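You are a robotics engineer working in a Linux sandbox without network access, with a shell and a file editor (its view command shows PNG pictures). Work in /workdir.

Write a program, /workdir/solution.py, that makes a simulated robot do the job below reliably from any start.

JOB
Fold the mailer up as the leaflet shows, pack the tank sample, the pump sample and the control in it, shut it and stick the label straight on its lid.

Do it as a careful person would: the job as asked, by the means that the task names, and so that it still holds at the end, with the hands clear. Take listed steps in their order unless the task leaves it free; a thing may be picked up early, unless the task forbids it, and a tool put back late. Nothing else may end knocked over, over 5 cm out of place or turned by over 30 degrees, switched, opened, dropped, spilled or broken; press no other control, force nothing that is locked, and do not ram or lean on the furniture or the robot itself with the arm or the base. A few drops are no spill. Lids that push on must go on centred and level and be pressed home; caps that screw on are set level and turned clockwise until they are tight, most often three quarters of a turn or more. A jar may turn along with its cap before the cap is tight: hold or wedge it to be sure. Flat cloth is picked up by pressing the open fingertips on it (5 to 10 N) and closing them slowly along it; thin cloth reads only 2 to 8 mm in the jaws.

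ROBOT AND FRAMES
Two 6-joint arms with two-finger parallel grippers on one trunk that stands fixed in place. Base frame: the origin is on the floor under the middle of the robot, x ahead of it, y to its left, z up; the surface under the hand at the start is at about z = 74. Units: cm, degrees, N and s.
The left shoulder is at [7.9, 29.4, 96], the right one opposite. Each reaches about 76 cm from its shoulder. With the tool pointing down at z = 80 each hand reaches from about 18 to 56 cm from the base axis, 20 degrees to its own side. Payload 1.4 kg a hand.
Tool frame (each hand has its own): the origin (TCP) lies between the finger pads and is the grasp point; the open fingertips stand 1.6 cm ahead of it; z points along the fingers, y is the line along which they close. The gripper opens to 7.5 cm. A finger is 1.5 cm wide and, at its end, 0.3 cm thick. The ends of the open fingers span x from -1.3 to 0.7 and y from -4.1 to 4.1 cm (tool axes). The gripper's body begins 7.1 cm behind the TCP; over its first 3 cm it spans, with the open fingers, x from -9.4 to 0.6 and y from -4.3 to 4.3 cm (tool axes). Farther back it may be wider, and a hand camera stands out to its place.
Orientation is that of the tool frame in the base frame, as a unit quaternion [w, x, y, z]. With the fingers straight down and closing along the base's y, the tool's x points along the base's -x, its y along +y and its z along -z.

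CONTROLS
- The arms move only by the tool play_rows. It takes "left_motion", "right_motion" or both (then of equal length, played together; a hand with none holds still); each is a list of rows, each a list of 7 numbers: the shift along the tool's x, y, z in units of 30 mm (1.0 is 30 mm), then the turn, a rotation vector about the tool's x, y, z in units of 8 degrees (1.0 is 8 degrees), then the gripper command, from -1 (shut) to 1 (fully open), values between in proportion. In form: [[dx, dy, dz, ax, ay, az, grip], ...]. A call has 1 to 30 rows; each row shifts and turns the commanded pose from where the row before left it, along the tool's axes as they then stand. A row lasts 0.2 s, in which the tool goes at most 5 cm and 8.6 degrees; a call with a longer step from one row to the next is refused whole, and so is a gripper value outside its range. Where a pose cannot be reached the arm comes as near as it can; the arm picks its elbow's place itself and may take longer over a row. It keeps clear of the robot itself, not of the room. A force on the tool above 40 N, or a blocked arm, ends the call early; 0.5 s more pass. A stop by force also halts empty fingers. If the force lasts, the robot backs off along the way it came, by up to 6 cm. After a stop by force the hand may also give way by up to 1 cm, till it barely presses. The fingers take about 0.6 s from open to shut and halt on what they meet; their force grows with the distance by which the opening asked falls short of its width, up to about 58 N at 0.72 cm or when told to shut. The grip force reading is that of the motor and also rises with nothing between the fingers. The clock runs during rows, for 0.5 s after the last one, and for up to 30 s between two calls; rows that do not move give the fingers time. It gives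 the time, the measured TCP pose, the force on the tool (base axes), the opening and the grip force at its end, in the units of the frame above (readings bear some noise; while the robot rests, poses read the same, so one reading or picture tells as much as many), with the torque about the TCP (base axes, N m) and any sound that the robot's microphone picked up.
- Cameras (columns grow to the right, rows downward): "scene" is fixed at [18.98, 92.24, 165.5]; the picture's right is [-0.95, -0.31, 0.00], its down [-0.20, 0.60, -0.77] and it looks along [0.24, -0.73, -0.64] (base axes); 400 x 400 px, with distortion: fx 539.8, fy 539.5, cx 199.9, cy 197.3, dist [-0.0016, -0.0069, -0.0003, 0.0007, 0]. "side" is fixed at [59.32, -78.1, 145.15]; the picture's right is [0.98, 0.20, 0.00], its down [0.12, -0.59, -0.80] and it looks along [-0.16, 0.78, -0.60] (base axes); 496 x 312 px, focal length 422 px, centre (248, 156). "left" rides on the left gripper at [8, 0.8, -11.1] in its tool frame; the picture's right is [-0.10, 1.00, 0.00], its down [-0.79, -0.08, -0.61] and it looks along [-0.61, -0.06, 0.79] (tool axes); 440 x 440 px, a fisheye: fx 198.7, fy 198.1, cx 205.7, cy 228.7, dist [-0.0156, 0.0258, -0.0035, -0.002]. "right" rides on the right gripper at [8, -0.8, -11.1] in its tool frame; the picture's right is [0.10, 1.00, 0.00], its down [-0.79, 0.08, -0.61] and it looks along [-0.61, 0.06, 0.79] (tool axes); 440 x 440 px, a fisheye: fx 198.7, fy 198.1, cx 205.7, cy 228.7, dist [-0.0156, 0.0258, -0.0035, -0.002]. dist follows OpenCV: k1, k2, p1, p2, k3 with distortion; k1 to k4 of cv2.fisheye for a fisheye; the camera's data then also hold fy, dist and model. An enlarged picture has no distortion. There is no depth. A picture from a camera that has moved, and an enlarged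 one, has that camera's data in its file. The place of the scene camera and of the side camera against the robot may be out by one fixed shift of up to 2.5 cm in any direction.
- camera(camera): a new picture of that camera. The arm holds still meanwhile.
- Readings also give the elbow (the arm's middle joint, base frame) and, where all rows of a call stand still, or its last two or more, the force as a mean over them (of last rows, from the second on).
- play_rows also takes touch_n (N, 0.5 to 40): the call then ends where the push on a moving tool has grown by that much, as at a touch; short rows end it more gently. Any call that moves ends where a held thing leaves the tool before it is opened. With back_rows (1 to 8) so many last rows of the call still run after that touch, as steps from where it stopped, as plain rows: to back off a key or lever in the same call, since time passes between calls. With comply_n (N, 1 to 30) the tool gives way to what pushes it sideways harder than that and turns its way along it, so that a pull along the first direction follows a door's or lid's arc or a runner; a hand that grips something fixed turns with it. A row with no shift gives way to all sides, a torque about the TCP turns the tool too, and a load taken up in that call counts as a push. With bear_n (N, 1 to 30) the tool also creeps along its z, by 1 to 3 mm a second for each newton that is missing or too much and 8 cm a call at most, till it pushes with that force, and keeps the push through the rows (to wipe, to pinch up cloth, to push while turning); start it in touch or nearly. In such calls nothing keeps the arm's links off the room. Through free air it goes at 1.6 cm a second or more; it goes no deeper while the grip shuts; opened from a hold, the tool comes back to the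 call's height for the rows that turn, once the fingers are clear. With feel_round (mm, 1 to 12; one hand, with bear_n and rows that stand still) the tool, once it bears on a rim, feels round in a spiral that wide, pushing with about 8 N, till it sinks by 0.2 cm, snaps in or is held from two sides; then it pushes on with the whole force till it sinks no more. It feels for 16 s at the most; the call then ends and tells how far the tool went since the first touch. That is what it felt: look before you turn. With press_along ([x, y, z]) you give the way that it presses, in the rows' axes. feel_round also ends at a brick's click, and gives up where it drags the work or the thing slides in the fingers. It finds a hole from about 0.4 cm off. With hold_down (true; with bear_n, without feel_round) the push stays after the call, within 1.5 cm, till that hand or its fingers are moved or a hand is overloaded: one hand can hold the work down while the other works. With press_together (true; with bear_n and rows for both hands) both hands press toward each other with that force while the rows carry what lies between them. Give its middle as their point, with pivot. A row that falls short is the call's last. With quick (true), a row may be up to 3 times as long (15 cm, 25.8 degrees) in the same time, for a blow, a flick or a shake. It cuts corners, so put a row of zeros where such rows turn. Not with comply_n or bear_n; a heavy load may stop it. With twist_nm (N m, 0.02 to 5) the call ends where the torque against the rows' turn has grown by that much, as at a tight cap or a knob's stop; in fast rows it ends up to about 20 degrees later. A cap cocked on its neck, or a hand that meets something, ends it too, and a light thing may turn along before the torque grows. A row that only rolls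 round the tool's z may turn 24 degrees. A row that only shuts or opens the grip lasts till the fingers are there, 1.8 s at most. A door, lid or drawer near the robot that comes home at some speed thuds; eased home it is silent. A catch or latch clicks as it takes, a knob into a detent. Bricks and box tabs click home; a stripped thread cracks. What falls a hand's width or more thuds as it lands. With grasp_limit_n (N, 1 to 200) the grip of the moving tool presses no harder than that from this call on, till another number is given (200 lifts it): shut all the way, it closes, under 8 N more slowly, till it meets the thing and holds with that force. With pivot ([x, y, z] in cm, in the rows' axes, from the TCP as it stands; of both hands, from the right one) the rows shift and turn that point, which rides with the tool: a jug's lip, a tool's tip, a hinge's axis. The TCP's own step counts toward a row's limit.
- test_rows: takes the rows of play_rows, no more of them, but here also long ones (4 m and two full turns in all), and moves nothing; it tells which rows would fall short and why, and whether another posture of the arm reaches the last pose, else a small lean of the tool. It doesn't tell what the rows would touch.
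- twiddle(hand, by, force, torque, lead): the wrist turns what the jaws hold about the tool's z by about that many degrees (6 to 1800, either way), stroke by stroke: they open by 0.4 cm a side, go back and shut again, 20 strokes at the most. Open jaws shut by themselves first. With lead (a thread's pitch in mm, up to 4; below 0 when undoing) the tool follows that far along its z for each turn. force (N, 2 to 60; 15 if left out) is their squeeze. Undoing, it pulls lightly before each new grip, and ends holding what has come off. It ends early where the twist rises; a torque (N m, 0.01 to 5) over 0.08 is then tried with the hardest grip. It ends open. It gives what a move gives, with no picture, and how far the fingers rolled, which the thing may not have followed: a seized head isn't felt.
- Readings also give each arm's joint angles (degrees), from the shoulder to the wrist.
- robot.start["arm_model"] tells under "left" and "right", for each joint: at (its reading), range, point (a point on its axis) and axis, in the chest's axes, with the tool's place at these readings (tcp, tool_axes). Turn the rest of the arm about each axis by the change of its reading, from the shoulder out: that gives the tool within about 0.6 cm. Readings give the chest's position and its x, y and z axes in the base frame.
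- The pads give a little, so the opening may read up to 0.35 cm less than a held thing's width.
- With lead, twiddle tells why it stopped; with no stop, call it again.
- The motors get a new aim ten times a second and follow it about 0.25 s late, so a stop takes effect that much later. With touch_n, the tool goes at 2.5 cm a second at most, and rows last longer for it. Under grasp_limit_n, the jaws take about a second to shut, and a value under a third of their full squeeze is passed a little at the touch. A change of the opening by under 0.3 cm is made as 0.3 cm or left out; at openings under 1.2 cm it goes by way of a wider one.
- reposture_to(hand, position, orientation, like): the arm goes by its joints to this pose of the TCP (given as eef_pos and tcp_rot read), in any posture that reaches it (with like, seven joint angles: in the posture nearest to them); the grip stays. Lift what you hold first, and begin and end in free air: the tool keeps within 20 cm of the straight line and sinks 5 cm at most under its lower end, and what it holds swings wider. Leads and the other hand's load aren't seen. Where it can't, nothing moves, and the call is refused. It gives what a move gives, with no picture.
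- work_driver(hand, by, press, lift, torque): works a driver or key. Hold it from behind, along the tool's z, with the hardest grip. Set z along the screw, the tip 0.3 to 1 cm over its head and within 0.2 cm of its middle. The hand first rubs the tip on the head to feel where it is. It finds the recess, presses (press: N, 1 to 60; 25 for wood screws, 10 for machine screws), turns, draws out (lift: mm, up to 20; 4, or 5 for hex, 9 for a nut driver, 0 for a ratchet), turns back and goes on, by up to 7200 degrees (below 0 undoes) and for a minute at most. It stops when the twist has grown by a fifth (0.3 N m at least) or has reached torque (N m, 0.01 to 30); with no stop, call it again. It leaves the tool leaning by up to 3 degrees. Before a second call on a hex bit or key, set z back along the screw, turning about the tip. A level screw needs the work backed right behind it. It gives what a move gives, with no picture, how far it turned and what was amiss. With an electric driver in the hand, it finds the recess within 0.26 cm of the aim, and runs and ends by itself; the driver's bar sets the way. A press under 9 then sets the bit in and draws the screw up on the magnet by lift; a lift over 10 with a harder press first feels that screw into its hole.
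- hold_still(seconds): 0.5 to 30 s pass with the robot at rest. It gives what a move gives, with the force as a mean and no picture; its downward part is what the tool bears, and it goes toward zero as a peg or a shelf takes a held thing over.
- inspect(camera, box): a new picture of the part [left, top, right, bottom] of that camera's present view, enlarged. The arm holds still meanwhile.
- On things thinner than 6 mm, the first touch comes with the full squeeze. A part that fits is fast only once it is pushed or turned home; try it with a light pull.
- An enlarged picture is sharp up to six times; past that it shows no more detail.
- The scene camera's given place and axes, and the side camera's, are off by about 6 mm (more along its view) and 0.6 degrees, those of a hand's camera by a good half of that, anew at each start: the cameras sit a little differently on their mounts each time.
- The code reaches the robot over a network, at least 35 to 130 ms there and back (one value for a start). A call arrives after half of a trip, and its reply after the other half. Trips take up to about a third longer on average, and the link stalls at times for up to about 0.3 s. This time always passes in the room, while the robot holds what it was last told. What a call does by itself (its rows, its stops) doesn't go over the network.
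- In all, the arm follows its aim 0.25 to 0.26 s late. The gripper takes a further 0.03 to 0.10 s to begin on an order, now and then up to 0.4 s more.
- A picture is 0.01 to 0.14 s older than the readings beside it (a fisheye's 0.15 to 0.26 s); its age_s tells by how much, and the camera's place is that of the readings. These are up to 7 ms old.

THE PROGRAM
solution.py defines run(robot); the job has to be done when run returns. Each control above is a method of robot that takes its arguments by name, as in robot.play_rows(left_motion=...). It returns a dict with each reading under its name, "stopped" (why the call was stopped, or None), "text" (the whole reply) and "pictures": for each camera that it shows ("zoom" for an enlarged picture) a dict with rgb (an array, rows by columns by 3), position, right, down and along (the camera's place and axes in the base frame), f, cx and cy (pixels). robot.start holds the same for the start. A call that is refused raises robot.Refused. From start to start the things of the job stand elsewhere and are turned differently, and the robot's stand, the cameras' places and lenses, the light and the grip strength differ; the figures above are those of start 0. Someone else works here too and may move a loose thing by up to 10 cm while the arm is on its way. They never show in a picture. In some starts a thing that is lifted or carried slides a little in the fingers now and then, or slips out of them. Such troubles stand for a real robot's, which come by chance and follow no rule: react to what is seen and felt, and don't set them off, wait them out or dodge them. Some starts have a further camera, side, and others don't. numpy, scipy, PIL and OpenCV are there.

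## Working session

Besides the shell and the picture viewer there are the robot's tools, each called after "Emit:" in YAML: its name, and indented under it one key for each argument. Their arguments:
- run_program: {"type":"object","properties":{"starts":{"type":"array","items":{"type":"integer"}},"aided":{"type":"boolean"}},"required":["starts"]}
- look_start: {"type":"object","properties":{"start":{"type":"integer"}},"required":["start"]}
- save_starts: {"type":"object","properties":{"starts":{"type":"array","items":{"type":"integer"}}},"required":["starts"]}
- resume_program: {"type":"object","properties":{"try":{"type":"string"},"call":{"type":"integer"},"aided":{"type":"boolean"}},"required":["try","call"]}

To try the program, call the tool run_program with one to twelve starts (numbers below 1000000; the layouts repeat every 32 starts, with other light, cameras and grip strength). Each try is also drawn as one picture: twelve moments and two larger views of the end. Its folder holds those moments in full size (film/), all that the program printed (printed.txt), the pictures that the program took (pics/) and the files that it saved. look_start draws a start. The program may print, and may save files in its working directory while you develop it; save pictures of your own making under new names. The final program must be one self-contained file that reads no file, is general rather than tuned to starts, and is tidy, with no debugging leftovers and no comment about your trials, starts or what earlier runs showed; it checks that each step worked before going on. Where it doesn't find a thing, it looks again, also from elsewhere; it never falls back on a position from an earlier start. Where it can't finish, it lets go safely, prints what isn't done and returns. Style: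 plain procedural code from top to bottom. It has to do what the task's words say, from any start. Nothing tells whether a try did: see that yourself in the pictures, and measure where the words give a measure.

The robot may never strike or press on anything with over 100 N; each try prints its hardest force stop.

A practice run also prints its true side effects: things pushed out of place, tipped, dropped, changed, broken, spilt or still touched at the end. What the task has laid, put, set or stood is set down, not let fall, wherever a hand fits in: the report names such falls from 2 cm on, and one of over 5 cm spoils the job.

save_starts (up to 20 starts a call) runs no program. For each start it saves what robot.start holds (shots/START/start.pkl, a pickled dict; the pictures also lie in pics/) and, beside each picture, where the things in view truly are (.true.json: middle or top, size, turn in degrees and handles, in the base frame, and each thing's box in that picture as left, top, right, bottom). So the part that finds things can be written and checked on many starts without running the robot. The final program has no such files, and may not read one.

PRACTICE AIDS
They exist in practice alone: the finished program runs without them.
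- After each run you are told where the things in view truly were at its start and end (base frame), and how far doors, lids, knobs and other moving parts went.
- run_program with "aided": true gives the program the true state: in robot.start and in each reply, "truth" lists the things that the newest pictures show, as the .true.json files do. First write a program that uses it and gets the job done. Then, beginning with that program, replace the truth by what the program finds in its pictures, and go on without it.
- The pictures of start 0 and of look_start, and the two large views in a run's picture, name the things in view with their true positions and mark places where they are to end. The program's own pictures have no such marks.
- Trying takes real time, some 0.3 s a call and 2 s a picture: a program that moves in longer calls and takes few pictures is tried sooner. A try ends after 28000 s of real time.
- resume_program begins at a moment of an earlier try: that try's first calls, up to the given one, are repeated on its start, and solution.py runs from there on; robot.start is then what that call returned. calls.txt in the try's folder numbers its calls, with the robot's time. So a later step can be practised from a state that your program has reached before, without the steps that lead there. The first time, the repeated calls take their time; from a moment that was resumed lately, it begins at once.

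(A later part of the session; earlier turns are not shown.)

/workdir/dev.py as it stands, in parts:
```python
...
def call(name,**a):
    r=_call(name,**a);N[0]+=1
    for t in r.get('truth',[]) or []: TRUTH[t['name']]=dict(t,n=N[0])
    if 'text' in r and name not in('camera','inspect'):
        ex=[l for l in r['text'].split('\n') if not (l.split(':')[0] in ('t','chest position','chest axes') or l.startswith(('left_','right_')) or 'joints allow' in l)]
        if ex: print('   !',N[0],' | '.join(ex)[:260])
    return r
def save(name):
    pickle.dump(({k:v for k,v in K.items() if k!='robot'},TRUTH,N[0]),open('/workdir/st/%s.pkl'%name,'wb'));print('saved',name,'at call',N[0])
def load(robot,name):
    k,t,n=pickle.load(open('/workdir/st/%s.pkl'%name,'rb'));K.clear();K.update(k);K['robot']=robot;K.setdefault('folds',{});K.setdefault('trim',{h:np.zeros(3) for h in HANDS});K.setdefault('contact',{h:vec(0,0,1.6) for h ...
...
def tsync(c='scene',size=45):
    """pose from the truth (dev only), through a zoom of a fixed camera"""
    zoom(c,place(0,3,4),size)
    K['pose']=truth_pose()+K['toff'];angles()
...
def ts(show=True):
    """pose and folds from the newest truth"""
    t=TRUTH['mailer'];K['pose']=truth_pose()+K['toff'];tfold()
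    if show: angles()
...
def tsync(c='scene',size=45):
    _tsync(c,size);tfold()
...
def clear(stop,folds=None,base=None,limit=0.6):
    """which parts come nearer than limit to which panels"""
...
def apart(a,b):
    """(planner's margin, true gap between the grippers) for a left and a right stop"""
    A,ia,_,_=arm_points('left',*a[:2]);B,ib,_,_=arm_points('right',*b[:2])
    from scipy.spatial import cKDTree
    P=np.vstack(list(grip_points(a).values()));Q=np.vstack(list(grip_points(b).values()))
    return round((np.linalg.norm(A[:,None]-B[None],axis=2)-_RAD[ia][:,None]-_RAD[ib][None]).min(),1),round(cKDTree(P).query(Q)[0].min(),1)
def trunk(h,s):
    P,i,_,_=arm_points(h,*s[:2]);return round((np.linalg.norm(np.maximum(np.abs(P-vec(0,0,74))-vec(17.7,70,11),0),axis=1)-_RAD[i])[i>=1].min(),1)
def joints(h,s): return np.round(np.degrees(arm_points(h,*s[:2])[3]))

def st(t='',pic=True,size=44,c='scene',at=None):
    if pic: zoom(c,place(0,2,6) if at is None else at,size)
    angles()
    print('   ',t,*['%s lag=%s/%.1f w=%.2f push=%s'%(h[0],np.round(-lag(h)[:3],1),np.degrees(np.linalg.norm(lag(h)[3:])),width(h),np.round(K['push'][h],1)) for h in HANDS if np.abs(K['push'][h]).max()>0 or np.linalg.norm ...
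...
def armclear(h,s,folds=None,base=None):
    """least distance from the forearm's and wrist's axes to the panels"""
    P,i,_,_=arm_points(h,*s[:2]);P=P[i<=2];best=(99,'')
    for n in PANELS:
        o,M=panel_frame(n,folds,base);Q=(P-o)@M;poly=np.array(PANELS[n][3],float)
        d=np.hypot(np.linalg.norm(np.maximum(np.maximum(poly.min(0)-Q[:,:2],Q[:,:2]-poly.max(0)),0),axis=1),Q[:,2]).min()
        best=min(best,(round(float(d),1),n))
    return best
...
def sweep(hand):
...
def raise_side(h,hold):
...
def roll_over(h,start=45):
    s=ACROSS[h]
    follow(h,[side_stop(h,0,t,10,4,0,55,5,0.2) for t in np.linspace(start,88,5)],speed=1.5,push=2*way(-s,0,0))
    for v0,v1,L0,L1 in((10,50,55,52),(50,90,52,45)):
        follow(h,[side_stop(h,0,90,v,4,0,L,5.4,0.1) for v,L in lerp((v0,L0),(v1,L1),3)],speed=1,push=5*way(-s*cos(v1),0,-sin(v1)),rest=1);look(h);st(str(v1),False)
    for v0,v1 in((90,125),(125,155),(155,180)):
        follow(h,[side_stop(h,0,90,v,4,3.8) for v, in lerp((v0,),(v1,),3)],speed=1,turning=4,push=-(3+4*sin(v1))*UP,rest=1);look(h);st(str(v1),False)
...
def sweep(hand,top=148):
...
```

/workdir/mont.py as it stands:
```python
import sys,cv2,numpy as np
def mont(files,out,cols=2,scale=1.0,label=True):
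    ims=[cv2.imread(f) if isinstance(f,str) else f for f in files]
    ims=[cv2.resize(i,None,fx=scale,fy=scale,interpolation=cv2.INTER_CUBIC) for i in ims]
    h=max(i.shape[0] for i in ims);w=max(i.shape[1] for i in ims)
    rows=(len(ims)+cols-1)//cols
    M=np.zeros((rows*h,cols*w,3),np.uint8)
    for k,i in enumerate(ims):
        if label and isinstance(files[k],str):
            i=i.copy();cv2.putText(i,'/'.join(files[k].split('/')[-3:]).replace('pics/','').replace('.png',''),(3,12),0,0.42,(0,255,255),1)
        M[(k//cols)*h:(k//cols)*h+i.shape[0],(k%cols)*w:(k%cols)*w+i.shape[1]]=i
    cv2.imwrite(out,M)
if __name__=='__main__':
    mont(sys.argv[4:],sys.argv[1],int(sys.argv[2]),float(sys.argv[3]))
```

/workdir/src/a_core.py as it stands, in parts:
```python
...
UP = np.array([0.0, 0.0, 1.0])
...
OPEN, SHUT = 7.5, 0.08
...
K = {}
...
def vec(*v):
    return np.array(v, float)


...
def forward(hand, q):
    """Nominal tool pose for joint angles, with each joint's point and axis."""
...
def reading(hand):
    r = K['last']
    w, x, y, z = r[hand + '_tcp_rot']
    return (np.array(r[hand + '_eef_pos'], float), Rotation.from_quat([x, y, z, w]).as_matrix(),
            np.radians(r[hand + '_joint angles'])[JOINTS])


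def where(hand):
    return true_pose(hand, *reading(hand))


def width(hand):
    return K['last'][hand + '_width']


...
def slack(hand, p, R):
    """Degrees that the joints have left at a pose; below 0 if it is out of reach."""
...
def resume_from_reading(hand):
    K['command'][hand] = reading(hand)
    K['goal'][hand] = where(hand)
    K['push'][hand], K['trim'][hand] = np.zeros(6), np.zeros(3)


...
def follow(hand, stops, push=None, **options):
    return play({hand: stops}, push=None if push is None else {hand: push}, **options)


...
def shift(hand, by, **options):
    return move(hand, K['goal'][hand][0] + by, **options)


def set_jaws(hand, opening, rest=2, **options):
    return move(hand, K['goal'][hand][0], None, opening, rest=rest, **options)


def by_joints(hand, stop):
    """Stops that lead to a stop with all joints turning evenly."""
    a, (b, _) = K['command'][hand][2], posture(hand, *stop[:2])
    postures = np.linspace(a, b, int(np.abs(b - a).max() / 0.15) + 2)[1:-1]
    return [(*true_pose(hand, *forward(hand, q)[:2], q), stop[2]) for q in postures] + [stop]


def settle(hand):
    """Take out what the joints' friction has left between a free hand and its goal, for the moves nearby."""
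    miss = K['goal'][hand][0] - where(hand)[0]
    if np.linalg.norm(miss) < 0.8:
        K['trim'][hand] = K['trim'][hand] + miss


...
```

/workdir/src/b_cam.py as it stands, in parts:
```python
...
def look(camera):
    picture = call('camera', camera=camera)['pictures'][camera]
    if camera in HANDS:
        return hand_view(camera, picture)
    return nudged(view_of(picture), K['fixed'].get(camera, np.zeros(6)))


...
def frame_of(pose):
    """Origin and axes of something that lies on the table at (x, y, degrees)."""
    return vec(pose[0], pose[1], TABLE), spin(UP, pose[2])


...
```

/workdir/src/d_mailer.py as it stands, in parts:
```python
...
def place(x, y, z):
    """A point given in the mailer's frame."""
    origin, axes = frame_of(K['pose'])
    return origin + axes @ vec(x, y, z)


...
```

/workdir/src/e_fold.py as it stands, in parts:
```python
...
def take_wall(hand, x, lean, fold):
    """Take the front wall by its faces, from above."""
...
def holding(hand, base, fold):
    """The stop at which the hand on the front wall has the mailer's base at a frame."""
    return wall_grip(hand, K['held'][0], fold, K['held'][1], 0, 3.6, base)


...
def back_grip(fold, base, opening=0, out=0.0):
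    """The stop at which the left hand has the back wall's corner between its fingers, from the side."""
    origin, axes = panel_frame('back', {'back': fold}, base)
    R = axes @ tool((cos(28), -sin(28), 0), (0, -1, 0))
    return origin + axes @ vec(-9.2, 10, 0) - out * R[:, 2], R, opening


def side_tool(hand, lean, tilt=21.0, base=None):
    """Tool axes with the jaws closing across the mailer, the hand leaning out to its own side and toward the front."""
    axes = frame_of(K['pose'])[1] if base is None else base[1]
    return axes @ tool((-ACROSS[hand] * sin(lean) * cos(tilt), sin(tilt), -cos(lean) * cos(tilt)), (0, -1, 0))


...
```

```bash
cd /workdir; sed -i "s/or 'joints allow' in l)/or 'joints allow' in l or l.startswith('stops so far'))/" dev.py; cat > solution.py <<'E'
import sys; sys.path.insert(0,'/workdir')
from dev import *
def run(robot):
    load(robot,'walls3');h='right'
    print(lag(h))
    for s in by_joints('right',(place(22,0,14),side_tool('right',45),SHUT)):
        follow(h,[s]);print(lag(h)[:3],np.degrees(lag(h)[3:]),np.degrees(reading(h)[2]-K['command'][h][2]))
    print(K['last']['text'])
    p,R,q=K['command'][h];x,y,z,w=Rotation.from_matrix(R).as_quat()
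    r=call('reposture_to',hand=h,position=p.tolist(),orientation=[w,x,y,z],like=K['last'][h+'_joint angles'])
    print(r['text']);print(lag(h)[:3],np.degrees(lag(h)[3:]),np.degrees(reading(h)[2]-K['command'][h][2]))
    shift(h,5*UP);print(lag(h)[:3],np.degrees(lag(h)[3:]),np.degrees(reading(h)[2]-K['command'][h][2]))
    shift(h,-5*UP);print(lag(h)[:3],np.degrees(lag(h)[3:]),np.degrees(reading(h)[2]-K['command'][h][2]))
E
```

```text
(no output)
```

Emit:
resume_program:
  try: "053_start29"
  call: 113

```text
start 29: the program ran to its end; ended at 183 s after 15 calls; force stops 0; side effects: none; picture: runs/055_start29/film.png
truly, at the start (base frame, cm): mailer middle [39.6, -6.9, 74.1], turned -90.0 degrees; tank sample middle [58.1, 24.5, 75.7], turned -67.0 degrees; mailer inside top [40.0, -6.9, 74.3], turned -90.0 degrees; pump sample middle [47.1, 17.0, 75.7], turned -46.0 degrees; control middle [58.3, 9.7, 75.7], turned 124.0 degrees; label middle [48.1, -35.8, 81.5], turned -74.0 degrees; mailer right outer wall middle [39.6, -18.6, 74.1], turned to -0.0 degrees (shut 90.0, open 0.0); mailer right front ear middle [31.7, -17.6, 74.1], turned to -0.0 degrees (shut 90.0, open 0.0); mailer right wall top middle [39.6, -21.9, 74.1], turned to -0.0 degrees (shut 90.0, open 0.0); red lead middle [38.4, 56.0, 74.2]; mailer right inner wall middle [39.6, -25.0, 74.1], turned to -0.0 degrees (shut 90.0, open 0.0); white lead middle [38.4, 44.0, 74.2]; mailer front wall middle [31.6, -6.9, 74.1], turned to 0.0 degrees (shut 90.0, open 0.0); mailer right back ear middle [47.5, -17.6, 74.1], turned to 0.0 degrees (shut 90.0, open 0.0); mailer back wall middle [47.7, -6.9, 74.1], turned to -0.0 degrees (shut 90.0, open 0.0); red plug middle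 [50.4, 53.8, 74.6], turned -90.0 degrees
truly, at the end (base frame, cm): mailer middle [40.8, -0.2, 74.1], turned -93.0 degrees; tank sample middle [58.1, 24.5, 75.7], turned -67.0 degrees; mailer inside top [41.2, -0.2, 74.3], turned -93.0 degrees; pump sample middle [48.3, 20.7, 75.7], turned -38.0 degrees; control middle [55.2, 18.6, 75.7], turned 55.0 degrees; label middle [48.1, -35.8, 81.5], turned -74.0 degrees; mailer left lid wing middle [48.1, 9.2, 84.9], turned to 0.9 degrees (shut 90.0, open 0.0); mailer left back ear middle [47.3, 10.2, 76.8], turned to -8.0 degrees (shut 90.0, open 0.0); mailer left inner wall middle [41.9, 17.9, 74.2], turned to -0.0 degrees (shut 90.0, open 0.0); mailer left wall top middle [41.7, 14.8, 74.2], turned to 0.1 degrees (shut 90.0, open 0.0); mailer left outer wall middle [41.5, 11.5, 74.2], turned to 0.0 degrees (shut 90.0, open 0.0); mailer left front ear middle [34.8, 10.5, 76.8], turned to -34.0 degrees (shut 90.0, open 0.0); mailer right lid wing middle [46.9, -10.4, 84.9], turned to 1.1 degrees (shut 90.0, open 0.0); mailer right inner wall middle [39.7, -18.3, 74.4], turned to 1.0 degrees (shut 90.0, open 0.0); mailer right wall top middle [39.9, -15.2, 74.2], turned to 0.9 degrees (shut 90.0, open 0.0); mailer right back ear middle [45.8, -11.3, 76.9], turned to -2.2 degrees (shut 90.0, open 0.0)
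truly, parts that move: mailer right outer wall turns from 90 (shut) to 0 (open) degrees: -0 at the start, -0 to 0.7 on the way, 0.7 at the end; mailer right front ear turns from 90 (shut) to 0 (open) degrees: -0 at the start, -0 to -0 on the way, -0 at the end; mailer right wall top turns from 90 (shut) to 0 (open) degrees: -0 at the start, -0 to 0.9 on the way, 0.9 at the end; mailer right inner wall turns from 90 (shut) to 0 (open) degrees: -0 at the start, -0 to 1 on the way, 1 at the end; mailer front wall turns from 90 (shut) to 0 (open) degrees: 0 at the start, 0 to 0 on the way, 0 at the end; mailer right back ear turns from 90 (shut) to 0 (open) degrees: 0 at the start, -2.2 to 0 on the way, -2.2 at the end; mailer back wall turns from 90 (shut) to 0 (open) degrees: -0 at the start, -0 to 80.9 on the way, 80.9 at the end; mailer right lid wing turns from 90 (shut) to 0 (open) degrees: 1.1 at the start, 1.1 to 1.1 on the way, 1.1 at the end
47 -2.43 0.37] [0.37 0.75 0.43 1.43 3.49 -0.18]
[0.73 0.4 1.46] [3.51 -2.55 0.43] [0.45 0.59 0.46 1.46 3.67 0.07]
[0.71 0.33 1.41] [3.32 -2.38 0.37] [0.52 0.54 0.58 1.29 3.45 -0.07]
[0.69 0.4 1.36] [3.49 -2.47 0.61] [0.5 0.39 0.6 1.32 3.63 0.09]
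[0.62 0.36 1.36] [3.6 -2.2 0.34] [0.58 0.53 0.42 1.36 3.81 -0.15]
[0.65 0.38 1.26] [3.49 -2.38 0.34] [0.55 0.28 0.44 1.59 3.78 -0.19]
[0.65 0.37 1.23] [3.5 -2.48 0.32] [0.53 0.42 0.26 1.82 3.66 -0.34]
[0.66 0.26 1.16] [3.61 -2.54 0.51] [0.8 0.17 0.29 1.85 4.04 -0.08]
[0.61 0.26 1.01] [3.69 -2.15 0.44] [0.88 -0.09 0.31 1.78 4.12 -0.12]
[0.69 0.17 1.05] [3.32 -2.41 0.3] [0.95 0.16 0.13 1.92 3.8 -0.26]
[0.68 0.1 0.98] [3.27 -2.43 0.25] [1.13 0.1 0.15 1.95 3.88 -0.2]
[0.8 0.27 0.95] [3.36 -2.42 0.75] [0.8 -0.35 0.66 1.62 3.95 -0.09]
t: 179.9
left_eef_pos: [46.05, 16.94, 82.59]
left_tcp_rot: [0.396, 0.633, 0.579, -0.327]
left_wrist_force: [0.1, -0.5, 0.2]
left_moment: [0.06, -0.02, -0.01]
left_width: 4.03
left_gripper_force: 0.0
left_joint angles: [0.8, 37.2, 0.0, 104.3, 31.7, 28.4, -90.2]
left_elbow: [24.0, 29.8, 117.01]
right_eef_pos: [38.74, -22.6, 87.71]
right_tcp_rot: [0.2, 0.091, 0.914, 0.342]
right_wrist_force: [5.0, -0.3, -0.9]
right_moment: [-0.07, 0.07, -0.07]
right_width: 0.0
right_gripper_force: 38.0
right_joint angles: [-7.2, 9.2, 0.0, 131.1, 12.6, 50.4, 14.0]
right_elbow: [12.2, -30.81, 122.09]
right joints allow a turn about the tool's z of: [110.0, -140.0]
chest position: [-0.01, 0.0, 95.99]
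chest axes: [[1.0, 0.0, 0.0], [0.0, 1.0, 0.0], [0.0, 0.0, 1.0]]
stops so far: 1, the hardest at 44 N
t: 180.7
left_eef_pos: [46.05, 16.95, 82.59]
left_tcp_rot: [0.396, 0.633, 0.579, -0.327]
left_wrist_force: [0.6, -0.6, -1.4]
left_moment: [0.0, -0.05, 0.02]
left_width: 4.03
left_gripper_force: 0.1
left_joint angles: [0.8, 37.2, 0.0, 104.3, 31.7, 28.4, -90.2]
left_elbow: [24.0, 29.8, 117.01]
right_eef_pos: [39.33, -22.34, 88.59]
right_tcp_rot: [0.212, 0.081, 0.901, 0.369]
right_wrist_force: [-4.1, 1.5, 0.3]
right_moment: [-0.06, -0.03, -0.07]
right_width: 0.0
right_gripper_force: 37.4
right_joint angles: [-7.8, 9.4, 0.0, 130.6, 11.2, 46.8, 14.0]
right_elbow: [12.31, -30.9, 122.01]
chest position: [-0.01, 0.0, 95.99]
chest axes: [[1.0, 0.0, 0.0], [0.0, 1.0, 0.0], [0.0, 0.0, 1.0]]
stops so far: 1, the hardest at 44 N
[0.15 -0.01 0.1] [0.25 -0.19 -0.06] [0.2 -0.15 0.16 0.22 0.35 -0.09]
[0.26 -0.04 0.31] [0.21 -0.71 -0.13] [0.13 0.14 0.35 0.29 0.36 -0.18]
[-0.03 0.09 -0.14] [0.4 0.26 0.03] [0 -0.35 -0.14 0.44 0.35 -0.32]
```

```bash
cd /workdir; python3 - <<'E'
p='src/a_core.py';s=open(p).read()
s=s.replace('''def settle(hand):''','''def realign(hand):
    """After a stop only the robot knows the commanded pose. Set it anew, with the hand in free air."""
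    p, R, _ = K['command'][hand]
    x, y, z, w = Rotation.from_matrix(R).as_quat().tolist()
    try:
        call('reposture_to', hand=hand, position=p.tolist(), orientation=[w, x, y, z], like=K['last'][hand + '_joint angles'])
    except K['robot'].Refused:
        resume_from_reading(hand)


def settle(hand):''')
open(p,'w').write(s)
E
cat > solution.py <<'E'
import sys; sys.path.insert(0,'/workdir')
from dev import *
def run(robot):
    load(robot,'walls3');tsync('scene');K['folds']['back']=80
    follow('right',by_joints('right',(place(22,0,14),side_tool('right',45),SHUT)));realign('right')
    shift('left',8*UP)
    take_wall('left',-5,22,90);st('taken',False)
    K['pose']=vec(42.5,-3,-90)
    follow('left',[holding('left',frame_of(K['pose']),90)],speed=1.5)
    follow('left',[holding('left',frame_of(K['pose']),90)],push=-12*UP,rest=1);look('right');st('held');ts(False);save('heldL')
    sweep('right');st('ears');ts(False);save('earsR')
    h,o='right','left'
    raise_side(h,lambda base:holding(o,base,90));ts(False);save('raisedR')
    roll_over(h,35);save('preclick')
    set_jaws(h,0);look(h);st('shut',True)
    call('hold_still',seconds=2);look(h);st('wait',False);save('squeezed')
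    set_jaws(h,2.5);look(h);st('open',False)
E
```

```text
(no output)
```

Emit:
resume_program:
  try: "053_start29"
  call: 113
  aided: true

```text
start 29: the program ran to its end; ended at 241 s after 57 calls; force stops 0; side effects: lab box front is still touched; lab box right side is still touched; lab box right inner is still touched; picture: runs/056_start29/film.png
truly, at the start (base frame, cm): mailer middle [39.6, -6.9, 74.1], turned -90.0 degrees; tank sample middle [58.1, 24.5, 75.7], turned -67.0 degrees; mailer inside top [40.0, -6.9, 74.3], turned -90.0 degrees; pump sample middle [47.1, 17.0, 75.7], turned -46.0 degrees; control middle [58.3, 9.7, 75.7], turned 124.0 degrees; label middle [48.1, -35.8, 81.5], turned -74.0 degrees; mailer right outer wall middle [39.6, -18.6, 74.1], turned to -0.0 degrees (shut 90.0, open 0.0); mailer right front ear middle [31.7, -17.6, 74.1], turned to -0.0 degrees (shut 90.0, open 0.0); mailer right wall top middle [39.6, -21.9, 74.1], turned to -0.0 degrees (shut 90.0, open 0.0); red lead middle [38.4, 56.0, 74.2]; mailer right inner wall middle [39.6, -25.0, 74.1], turned to -0.0 degrees (shut 90.0, open 0.0); white lead middle [38.4, 44.0, 74.2]; mailer front wall middle [31.6, -6.9, 74.1], turned to 0.0 degrees (shut 90.0, open 0.0); mailer right back ear middle [47.5, -17.6, 74.1], turned to 0.0 degrees (shut 90.0, open 0.0); mailer back wall middle [47.7, -6.9, 74.1], turned to -0.0 degrees (shut 90.0, open 0.0); red plug middle [50.4, 53.8, 74.6], turned -90.0 degrees
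truly, at the end (base frame, cm): mailer middle [43.6, -2.3, 74.1], turned -88.0 degrees; tank sample middle [58.1, 24.5, 75.7], turned -67.0 degrees; mailer inside top [44.0, -2.3, 74.3], turned -88.0 degrees; pump sample middle [48.4, 20.7, 75.7], turned -38.0 degrees; control middle [55.2, 18.6, 75.7], turned 55.0 degrees; label middle [48.1, -35.8, 81.5], turned -74.0 degrees; mailer right front ear middle [41.0, -10.9, 76.9], turned to 89.9 degrees (shut 90.0, open 0.0); mailer right inner wall middle [43.8, -9.8, 77.8], turned to 119.9 degrees (shut 90.0, open 0.0); mailer right outer wall middle [43.9, -11.2, 77.1], turned to 89.9 degrees (shut 90.0, open 0.0); mailer right wall top middle [43.9, -10.9, 80.2], turned to 41.0 degrees (shut 90.0, open 0.0); mailer front wall middle [38.4, -2.5, 77.0], turned to 90.5 degrees (shut 90.0, open 0.0); mailer left front ear middle [36.8, 7.8, 76.9], turned to -33.9 degrees (shut 90.0, open 0.0); mailer right back ear middle [48.2, -10.7, 77.6], turned to 89.4 degrees (shut 90.0, open 0.0); mailer left outer wall middle [43.1, 9.4, 74.2], turned to 0.9 degrees (shut 90.0, open 0.0); mailer back wall middle [49.9, -2.1, 76.8], turned to 64.8 degrees (shut 90.0, open 0.0); mailer left wall top middle [43.0, 12.7, 74.2], turned to 1.2 degrees (shut 90.0, open 0.0)
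truly, parts that move: mailer right outer wall turns from 90 (shut) to 0 (open) degrees: -0 at the start, -0 to 90.5 on the way, 89.9 at the end; mailer right front ear turns from 90 (shut) to 0 (open) degrees: -0 at the start, -34 to 172 on the way, 89.9 at the end; mailer right wall top turns from 90 (shut) to 0 (open) degrees: -0 at the start, -0 to 63.9 on the way, 41 at the end; mailer right inner wall turns from 90 (shut) to 0 (open) degrees: -0 at the start, -0 to 124.2 on the way, 119.9 at the end; mailer front wall turns from 90 (shut) to 0 (open) degrees: 0 at the start, 0 to 93.2 on the way, 90.5 at the end; mailer right back ear turns from 90 (shut) to 0 (open) degrees: 0 at the start, -2.2 to 145 on the way, 89.4 at the end; mailer back wall turns from 90 (shut) to 0 (open) degrees: -0 at the start, -0 to 84.2 on the way, 64.8 at the end; mailer right lid wing turns from 90 (shut) to 0 (open) degrees: 1.1 at the start, 1.1 to 1.1 on the way, 1.1 at the end
, -2.1, 74.1] -88.0 0 Router=90 Rfrontear=92 Rwalltop=40 Rinner=17 front=91 Rbackear=92 ~back=64 Lfrontear=-34 ~Lbackear=-6 Lwalltop=1 ~Linner=2 Rlidwing=1
    50 l lag=[-0.1 0.2 -0.2]/1.1 w=0.20 push=[0 0 -12 0 0 0] r lag=[-0.6 -0.1 -0.6]/1.6 w=5.38 push=[-0.1 3.2 -3.8 0 0 0]
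   T#157 [43.3, -2.1, 74.1] -88.0 0 Router=90 Rfrontear=94 Rwalltop=64 Rinner=34 front=90 Rbackear=95 back=64 Lfrontear=-34 ~Lbackear=-6 ~Lwalltop=1 ~Linner=2 Rlidwing=1
    90 l lag=[-0.1 0.2 -0.2]/1.2 w=0.20 push=[0 0 -12 0 0 0] r lag=[-0.1 -0.8 -0.5]/1.6 w=5.38 push=[0 0 -5 0 0 0]
   T#159 [43.3, -2.1, 74.1] -88.0 0 Router=88 Rfrontear=92 Rwalltop=62 Rinner=85 front=90 Rbackear=88 back=64 Lfrontear=-34 ~Lbackear=-6 Lwalltop=1 ~Linner=2 ~Rlidwing=1
    125 l lag=[-0.1 0.2 -0.2]/1.2 w=0.20 push=[0 0 -12 0 0 0] r lag=[-1.2 -0.6 -1.7]/3.1 w=4.52 push=[0 0 -6.3 0 0 0]
   T#161 [43.3, -2.1, 74.1] -88.0 0 Router=89 Rfrontear=92 Rwalltop=56 Rinner=105 front=90 Rbackear=89 back=64 Lfrontear=-34 ~Lbackear=-6 Lwalltop=1 ~Linner=2 ~Rlidwing=1
    155 l lag=[-0.1 0.2 -0.2]/1.2 w=0.20 push=[0 0 -12 0 0 0] r lag=[-1.2 -0.2 -1]/2.8 w=2.64 push=[0 0 -4.7 0 0 0]
   ! 162 the right forearm leant on something, up to 6 N
   T#163 [43.3, -2.1, 74.2] -88.0 0 Router=90 Rfrontear=90 Rwalltop=55 Rinner=123 front=91 Rbackear=90 back=64 Lfrontear=-34 ~Lbackear=-6 Lwalltop=1 ~Linner=2 ~Rlidwing=1
    180 l lag=[0 0.2 -0.2]/1.2 w=0.20 push=[0 0 -12 0 0 0] r lag=[-1.1 -0.3 -0.7]/9.0 w=1.06 push=[0 0 -3 0 0 0]
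saved preclick at call 163
   ! 164 the right forearm leant on something, up to 5 N
   T#166 [43.3, -2.1, 74.2] -87.0 0 Router=90 Rfrontear=90 Rwalltop=55 Rinner=124 front=91 Rbackear=90 back=64 Lfrontear=-34 ~Lbackear=-6 Lwalltop=1 ~Linner=2 ~Rlidwing=1
    shut l lag=[0 0.2 -0.2]/1.2 w=0.20 push=[0 0 -12 0 0 0] r lag=[-1.1 -0.3 -0.7]/9.0 w=0.92 push=[0 0 -3 0 0 0]
   T#168 [43.4, -2.1, 74.2] -87.0 0 Router=90 Rfrontear=90 Rwalltop=55 Rinner=124 front=91 Rbackear=90 back=65 Lfrontear=-34 ~Lbackear=-6 Lwalltop=1 ~Linner=2 ~Rlidwing=1
    wait l lag=[0 0.2 -0.2]/1.2 w=0.20 push=[0 0 -12 0 0 0] r lag=[-1.1 -0.3 -0.7]/9.0 w=0.92 push=[0 0 -3 0 0 0]
saved squeezed at call 168
   ! 169 the right forearm leant on something, up to 7 N
   T#170 [43.6, -2.3, 74.1] -88.0 0 Router=90 Rfrontear=90 Rwalltop=41 Rinner=120 front=90 Rbackear=89 back=65 Lfrontear=-34 ~Lbackear=-6 Lwalltop=1 ~Linner=2 ~Rlidwing=1
    open l lag=[0.2 0 -0.3]/0.8 w=0.20 push=[0 0 -12 0 0 0] r lag=[-1 0.2 -0.7]/10.3 w=2.57 push=[0 0 -3 0 0 0]
```

```bash
cd /workdir; cut -c1-230 $(ls -d runs/* | tail -1)/printed.txt | head -42
```

```text
   T#114 [40.8, -0.2, 74.1] -93.0 0 ~Rfrontear=-34 Rinner=1 ~front=92 Rbackear=-2 ~back=139 ~Lfrontear=-34 Lbackear=-8 Rlidwing=1
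   T#120 [40.7, -0.1, 74.2] -93.0 0 ~Rfrontear=-34 Rinner=1 front=90 ~Rbackear=-2 back=79 Lfrontear=-34 Lbackear=-8 ~lid=1 Rlidwing=1
    taken l lag=[-0.1 -0.1 -0.1]/0.5 w=0.20 push=[0 0 0 0 0 0] r lag=[-0.1 0 -0.1]/0.4 w=0.00 push=[0 0 0 0 0 0]
   T#124 [43.1, -2.5, 74.1] -89.0 0 Rfrontear=-34 Rinner=1 front=91 ~Rbackear=-2 back=79 Lfrontear=-34 Lbackear=-8 ~lid=1 ~Rlidwing=1
    held l lag=[-0.3 0.2 -0.2]/1.5 w=0.20 push=[0 0 -12 0 0 0] r lag=[-0.1 0 -0.1]/0.4 w=0.00 push=[0 0 0 0 0 0]
saved heldL at call 124
   T#125 [43.1, -2.5, 74.1] -89.0 0 ~Rfrontear=-34 Rinner=1 front=91 Rbackear=13 back=80 Lfrontear=-34 ~Lbackear=-8 ~lid=1 Rlidwing=1
    in l lag=[-0.3 0.2 -0.2]/1.5 w=0.20 push=[0 0 -12 0 0 0] r lag=[0.1 0.2 -0.1]/0.4 w=0.00 push=[0 0 0 0 0 0]
   T#128 [43.1, -2.5, 74.1] -89.0 0 Rfrontear=-34 ~Rinner=1 front=91 Rbackear=132 back=66 Lfrontear=-34 ~Lbackear=-8 Rlidwing=1
    135 l lag=[-0.3 0.2 -0.2]/1.5 w=0.20 push=[0 0 -12 0 0 0] r lag=[0.6 0.1 0.6]/1.0 w=0.00 push=[1.8 1.9 -0.4 0 0 0]
   T#130 [43.1, -2.5, 74.1] -89.0 0 Rfrontear=-34 ~Rinner=1 front=91 Rbackear=145 back=57 Lfrontear=-34 ~Lbackear=-8 Rlidwing=1
    148 l lag=[-0.3 0.2 -0.2]/1.5 w=0.20 push=[0 0 -12 0 0 0] r lag=[1.6 0 1]/3.6 w=0.00 push=[4.8 3.2 -1 0 0 0]
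   T#133 [43.1, -2.5, 74.2] -89.0 0 Rfrontear=-34 Rinner=1 front=91 Rbackear=76 ~back=57 Lfrontear=-34 ~Lbackear=-8 Rlidwing=1
    free l lag=[-0.3 0.2 -0.2]/1.5 w=0.20 push=[0 0 -12 0 0 0] r lag=[-0.1 0.1 -0.2]/0.3 w=0.00 push=[0 0 0 0 0 0]
   T#134 [43.2, -2.5, 74.2] -89.0 0 Rfrontear=5 Rinner=1 front=91 Rbackear=76 back=60 Lfrontear=-34 ~Lbackear=-8 ~Rlidwing=1
    in l lag=[-0.3 0.2 -0.2]/1.6 w=0.20 push=[0 0 -12 0 0 0] r lag=[-0.3 0.2 0.1]/0.4 w=0.00 push=[0 0 0 0 0 0]
   T#137 [43.2, -2.5, 74.2] -89.0 0 Rfrontear=145 Rinner=1 front=91 Rbackear=76 back=60 Lfrontear=-34 ~Lbackear=-8 ~Rlidwing=1
    135 l lag=[-0.3 0.2 -0.2]/1.6 w=0.20 push=[0 0 -12 0 0 0] r lag=[-0.7 0.1 -0.2]/1.2 w=0.00 push=[-1.9 1.9 0 0 0 0]
   T#139 [43.2, -2.5, 74.2] -89.0 0 Rfrontear=172 Rinner=1 front=91 Rbackear=76 back=60 Lfrontear=-34 ~Lbackear=-8 ~Rlidwing=1
    148 l lag=[-0.3 0.2 -0.2]/1.6 w=0.20 push=[0 0 -12 0 0 0] r lag=[-1.2 0.7 -0.2]/3.3 w=0.00 push=[-5 3 0.1 0 0 0]
   T#142 [43.2, -2.5, 74.2] -89.0 0 Rfrontear=92 Rinner=1 front=91 Rbackear=76 back=60 Lfrontear=-34 ~Lbackear=-8 ~Rlidwing=1
    free l lag=[-0.3 0.2 -0.2]/1.6 w=0.20 push=[0 0 -12 0 0 0] r lag=[0 -0.1 -0.2]/0.3 w=0.00 push=[0 0 0 0 0 0]
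   T#143 [43.2, -2.5, 74.1] -89.0 0 Rfrontear=92 Rinner=1 front=91 Rbackear=76 back=60 Lfrontear=-34 ~Lbackear=-8 ~Rlidwing=1
    ears l lag=[-0.3 0.2 -0.2]/1.6 w=0.20 push=[0 0 -12 0 0 0] r lag=[0 -0.1 -0.2]/0.3 w=0.00 push=[0 0 0 0 0 0]
saved earsR at call 143
   T#150 [43.2, -2.1, 74.1] -88.0 0 Router=90 Rfrontear=92 Rwalltop=12 Rinner=10 front=90 Rbackear=90 ~back=64 Lfrontear=-34 ~Lbackear=-6 Lwalltop=1 ~Linner=2 Rlidwing=1
    raised l lag=[-0.1 0.2 -0.2]/1.1 w=0.20 push=[0 0 -12 0 0 0] r lag=[0 0.3 0.3]/1.4 w=0.00 push=[0 3 0 0 0 0]
   T#152 [43.3, -2.1, 74.2] -88.0 0 Router=44 Rfrontear=92 Rwalltop=1 Rinner=1 front=90 Rbackear=76 back=64 Lfrontear=-34 ~Lbackear=-6 Lwalltop=1 ~Linner=2 ~Rlidwing=1
    rest l lag=[-0.1 0.2 -0.2]/1.1 w=0.20 push=[0 0 -12 0 0 0] r lag=[0 0 0.1]/0.2 w=0.00 push=[0 0 0 0 0 0]
saved raisedR at call 152
   T#155 [43.3, -2.1, 74.1] -88.0 0 Router=90 Rfrontear=92 Rwalltop=40 Rinner=17 front=91 Rbackear=92 ~back=64 Lfrontear=-34 ~Lbackear=-6 Lwalltop=1 ~Linner=2 Rlidwing=1
    50 l lag=[-0.1 0.2 -0.2]/1.1 w=0.20 push=[0 0 -12 0 0 0] r lag=[-0.6 -0.1 -0.6]/1.6 w=5.38 push=[-0.1 3.2 -3.8 0 0 0]
   T#157 [43.3, -2.1, 74.1] -88.0 0 Router=90 Rfrontear=94 Rwalltop=64 Rinner=34 front=90 Rbackear=95 back=64 Lfrontear=-34 ~Lbackear=-6 ~Lwalltop=1 ~Linner=2 Rlidwing=1
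    90 l lag=[-0.1 0.2 -0.2]/1.2 w=0.20 push=[0 0 -12 0 0 0] r lag=[-0.1 -0.8 -0.5]/1.6 w=5.38 push=[0 0 -5 0 0 0]
   T#159 [43.3, -2.1, 74.1] -88.0 0 Router=88 Rfrontear=92 Rwalltop=62 Rinner=85 front=90 Rbackear=88 back=64 Lfrontear=-34 ~Lbackear=-6 Lwalltop=1 ~Linner=2 ~Rlidwing=1
    125 l lag=[-0.1 0.2 -0.2]/1.2 w=0.20 push=[0 0 -12 0 0 0] r lag=[-1.2 -0.6 -1.7]/3.1 w=4.52 push=[0 0 -6.3 0 0 0]
   T#161 [43.3, -2.1, 74.1] -88.0 0 Router=89 Rfrontear=92 Rwalltop=56 Rinner=105 front=90 Rbackear=89 back=64 Lfrontear=-34 ~Lbackear=-6 Lwalltop=1 ~Linner=2 ~Rlidwing=1
    155 l lag=[-0.1 0.2 -0.2]/1.2 w=0.20 push=[0 0 -12 0 0 0] r lag=[-1.2 -0.2 -1]/2.8 w=2.64 push=[0 0 -4.7 0 0 0]
   ! 162 the right forearm leant on something, up to 6 N
   T#163 [43.3, -2.1, 74.2] -88.0 0 Router=90 Rfrontear=90 Rwalltop=55 Rinner=123 front=91 Rbackear=90 back=64 Lfrontear=-34 ~Lbackear=-6 Lwalltop=1 ~Linner=2 ~Rlidwing=1
    180 l lag=[0 0.2 -0.2]/1.2 w=0.20 push=[0 0 -12 0 0 0] r lag=[-1.1 -0.3 -0.7]/9.0 w=1.06 push=[0 0 -3 0 0 0]
saved preclick at call 163
```

```bash
cd /workdir; ls runs/056_start29/pics | tail -12; ls runs/056_start29/film; python3 mont.py v/a.png 3 1.2 runs/056_start29/pics/16[3-9]*.png runs/056_start29/pics/170*.png $(ls runs/056_start29/film/* | tail -2)
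```

```text
197_right.json
197_right.png
200_right.json
200_right.png
202_right.json
202_right.png
203_zoom.json
203_zoom.png
205_right.json
205_right.png
207_right.json
207_right.png
00_168s.png
01_177s.png
02_177s.png
03_189s.png
04_200s.png
05_200s.png
06_211s.png
07_211s.png
08_223s.png
09_235s.png
10_235s.png
11_241s.png[ WARN:0@0.022] global loadsave.cpp:275 findDecoder imread_('runs/056_start29/pics/170*.png'): can't open/read file: check file path/integrity
Traceback (most recent call last):
  File "/workdir/mont.py", line 14, in <module>
    mont(sys.argv[4:],sys.argv[1],int(sys.argv[2]),float(sys.argv[3]))
    ~~~~^^^^^^^^^^^^^^^^^^^^^^^^^^^^^^^^^^^^^^^^^^^^^^^^^^^^^^^^^^^^^^
  File "/workdir/mont.py", line 4, in mont
    ims=[cv2.resize(i,None,fx=scale,fy=scale,interpolation=cv2.INTER_CUBIC) for i in ims]
         ~~~~~~~~~~^^^^^^^^^^^^^^^^^^^^^^^^^^^^^^^^^^^^^^^^^^^^^^^^^^^^^^^^
cv2.error: OpenCV(4.12.0) /io/opencv/modules/imgproc/src/resize.cpp:4208: error: (-215:Assertion failed) !ssize.empty() in function 'resize'
```

View /workdir/v/a.png

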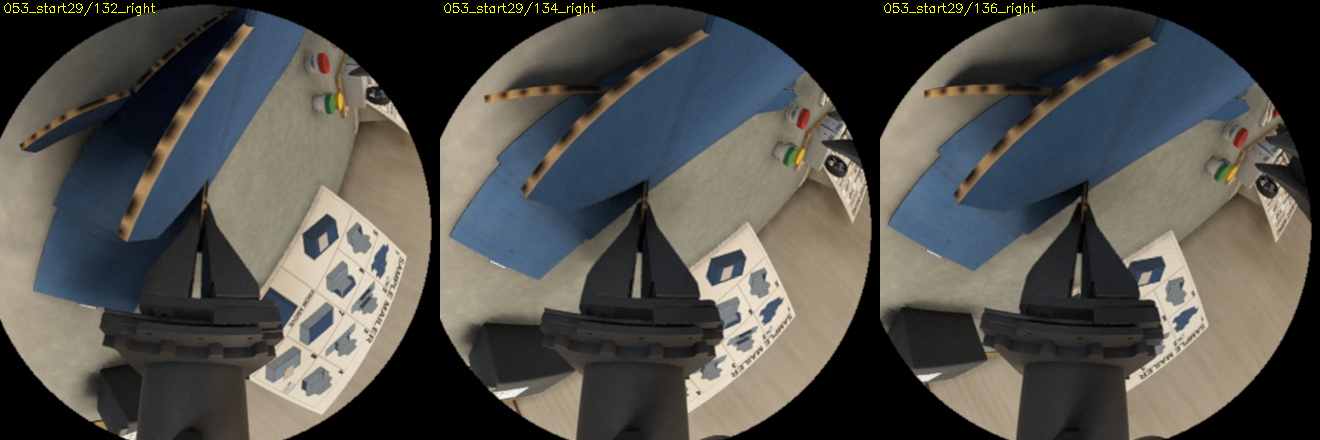

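```bash
cd /workdir; d=runs/056_start29; python3 mont.py v/a.png 3 1.1 $d/pics/{197,200,202}_right.png $d/pics/203_zoom.png $d/pics/207_right.png $d/film/11*
```

```text
(no output)
```

View /workdir/v/a.png

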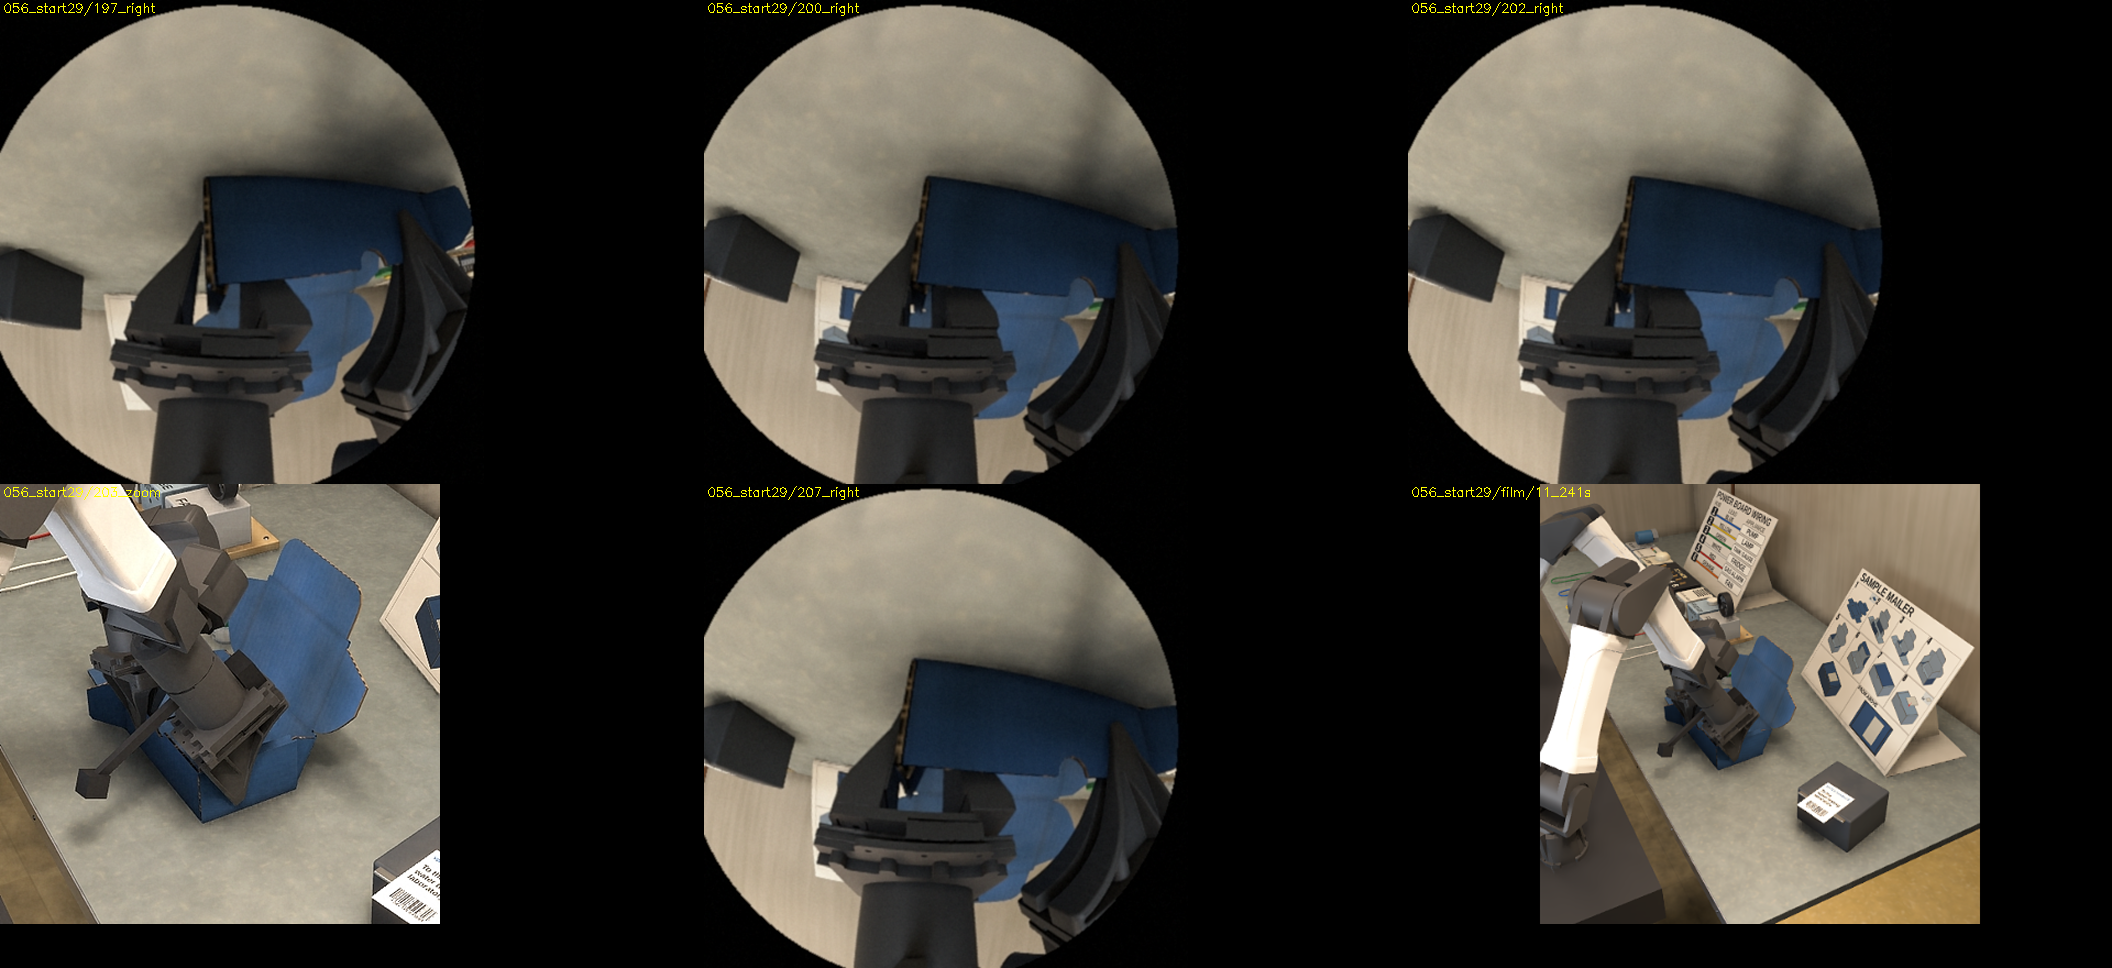

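```bash
cd /workdir; cat > t.py <<'E'
from dev import *
load(None,'preclick')
print(K['last']['text'])
for h in HANDS:
    print(h,np.degrees(K['command'][h][2]),np.degrees(reading(h)[2]),np.degrees(lag(h)[3:]))
    print(forward(h,reading(h)[2])[2])
    print(clear((*where(h),width(h)),limit=1.0),armclear(h,(*where(h),1)),trunk(h,(*where(h),1)))
print(apart((*where('left'),0.2),(*where('right'),1)))
E
python3 t.py
```

```text
t: 235.2
left_eef_pos: [38.17, 2.33, 77.56]
left_tcp_rot: [0.124, 0.695, 0.695, -0.138]
left_wrist_force: [-2.9, 2.4, 13.9]
left_moment: [0.27, -0.19, -0.01]
left_width: 0.2
left_gripper_force: 50.2
left_joint angles: [38.3, 40.2, 0.0, 98.0, 29.1, 72.7, -49.7]
left_elbow: [20.93, 18.21, 116.2]
right_eef_pos: [41.39, -9.07, 77.67]
right_tcp_rot: [0.292, -0.007, 0.957, 0.0]
right_wrist_force: [-2.8, -2.7, 3.5]
right_moment: [0.33, 0.42, 0.04]
right_width: 1.06
right_gripper_force: 20.4
right_joint angles: [35.1, 30.6, 0.0, 119.8, 0.6, 108.4, 29.4]
right_elbow: [18.61, -21.11, 118.7]
right joints allow a turn about the tool's z of: [90.0, 0.0]
the right forearm leant on something, up to 6 N
chest position: [-0.03, 0.0, 95.99]
chest axes: [[1.0, 0.0, 0.0002], [0.0, 1.0, 0.0], [-0.0002, 0.0, 1.0]]
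stops so far: 1, the hardest at 44 N
left [38.43 39.49 98.63 28.34 72.45 -50.35] [38.3 40.2 98 29.1 72.7 -49.7] [-0.65 -0.67 -0.78]
[[5.99 30 91.9]
 [7.56 28.76 95.99]
 [20.94 18.19 116.15]
 [37.26 5.3 101.89]
 [41.56 1.91 95.53]
 [38.47 3.02 91.38]]
['fp-front 0.0', 'fm-front 0.0'] (11.6, 'front') 16.4
right [38.15 33.23 114.2 5.55 117.15 27.69] [35.1 30.6 119.8 0.6 108.4 29.4] [-8.44 -2.99 1.13]
[[5.99 -30 91.9]
 [7.62 -28.85 95.99]
 [18.62 -21.12 118.71]
 [32.79 -11.16 100.38]
 [38.56 -7.11 95.82]
 [37.69 -9.07 90.97]]
['fp-table 0.9', 'fp-base 0.6', 'fp-front 0.2', 'fp-right front ear 0.2', 'fp-right outer 1.0', 'fm-base 0.8', 'fm-front 0.4', 'fm-right front ear 0.1', 'fm-right outer 0.2'] (11.1, 'front') 10.1
(np.float64(0.5), np.float64(2.1))
```

```bash
cd /workdir; cat > t.py <<'E'
from dev import *
load(None,'raisedR')
print(K['pose'],K['folds'])
for pose in ((43.2,-2.1,-88),(41,-2,-88),(41,-5,-88),(41,2,-88),(41,-2,-80),(41,-2,-98)):
  K['pose']=vec(*pose);base=frame_of(K['pose']);print(pose)
  for b in (55,64,86):
    print('  ',b,*['%s %.0f'%(joints('left',s),slack('left',*s[:2])) for s in (back_grip(b,base,5,7),back_grip(b,base,5,0))],clear(back_grip(b,base,5,7),{'back':b},limit=1),clear(back_grip(b,base,5,0),{'back':b},limit=1))
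E
python3 t.py
```

```text
[42.4 -2.28 -88.17] {'front': 90.5, 'back': 63.8, 'lid': 0.7, 'left front ear': -33.9, 'left back ear': -5.8, 'left outer': 0.9, 'left top': 1.2, 'left inner': 2.1, 'right front ear': 91.5, 'right back ear': 76.1, 'right outer': 44.2, 'right top': 1.4, 'right inner': 1.4, 'right wing': 1.1, 'left wing': 0.9}
(43.2, -2.1, -88)
   55 [4 94 2 88 25 -77] -12 [11 95 7 88 23 -63] -7 [] ['body-left wing 0.6']
   64 [4 81 26 88 25 -79] 0 [11 72 50 59 24 -63] 14 [] ['body-left wing 0.6']
   86 [5 47 87 37 28 -77] 18 [13 50 91 16 30 -61] 20 [] ['body-left wing 0.6']
(41, -2, -88)
   55 [4 93 3 88 25 -79] -11 [11 78 41 71 22 -63] 12 [] ['body-left wing 0.6']
   64 [4 69 49 77 25 -79] 11 [12 65 64 51 24 -62] 14 [] ['body-left wing 0.6']
   86 [5 43 95 33 28 -76] 18 [13 47 99 12 30 -60] 20 [] ['body-left wing 0.6']
(41, -5, -88)
   55 [7 91 9 88 24 -72] -5 [14 76 44 62 22 -55] 12 [] ['body-left wing 0.6']
   64 [8 67 53 68 25 -71] 15 [15 65 65 43 25 -54] 15 [] ['body-left wing 0.6']
   86 [9 42 97 25 29 -68] 19 [17 47 98 6 32 -54] 22 [] ['body-left wing 0.6']
(41, 2, -88)
   55 [-1 92 6 88 27 -87] -8 [6 82 33 85 24 -75] 3 [] ['body-left wing 0.6']
   64 [-1 73 42 88 27 -89] 0 [7 67 61 62 25 -73] 15 [] ['body-left wing 0.6']
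   86 [0 45 91 45 28 -88] 18 [8 47 98 22 29 -70] 19 [] ['body-left wing 0.6']
(41, -2, -80)
   55 [2 65 61 67 23 -66] 13 [10 62 74 38 22 -46] 12 [] ['body-left wing 0.6']
   64 [3 54 79 49 25 -64] 15 [11 54 87 24 26 -45] 16 [] ['body-left wing 0.6']
   86 [5 34 113 11 30 -61] 20 [14 41 112 -8 34 -47] 24 [] ['body-left wing 0.6']
(41, -2, -98)
   55 [7 77 35 78 27 -81] 10 [13 96 2 88 25 -78] -12 [] ['body-left wing 0.6']
   64 [7 91 2 88 28 -91] -12 [13 95 2 88 26 -80] -12 [] ['body-left wing 0.6']
   86 [6 58 67 63 28 -95] 18 [14 57 76 40 28 -79] 18 [] ['body-left wing 0.6']
```

```bash
cd /workdir; cat >> dev.py <<'E'
def release_wall(o):
    shift(o,0,push=0);set_jaws(o,3.5);shift(o,-7*K['goal'][o][1][:,2])
def fork_back(o,to=86):
    b=max(72,(K['folds']['back']+to)/2);base=frame_of(K['pose']);a=back_grip(b,base,6.5,6)
    assert follow(o,by_joints(o,(a[0]+6*UP,*a[1:]))+[a]);assert follow(o,[back_grip(b,base,6.5)],speed=2)
    follow(o,[back_grip(to,base,4),back_grip(to,base,0)],rest=2)
    shift(o,0,push=-8*UP)
E
cat > solution.py <<'E'
import sys; sys.path.insert(0,'/workdir')
from dev import *
def run(robot):
    load(robot,'raisedR');h,o='right','left'
    release_wall(o);fork_back(o);look(h);st('back held',True);ts(False);save('backheld')
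    roll_over(h,35);save('preclick')
    set_jaws(h,0);look(h);st('shut',True)
    set_jaws(h,2.5);look(h);st('open',False)
E
```

```text
(no output)
```

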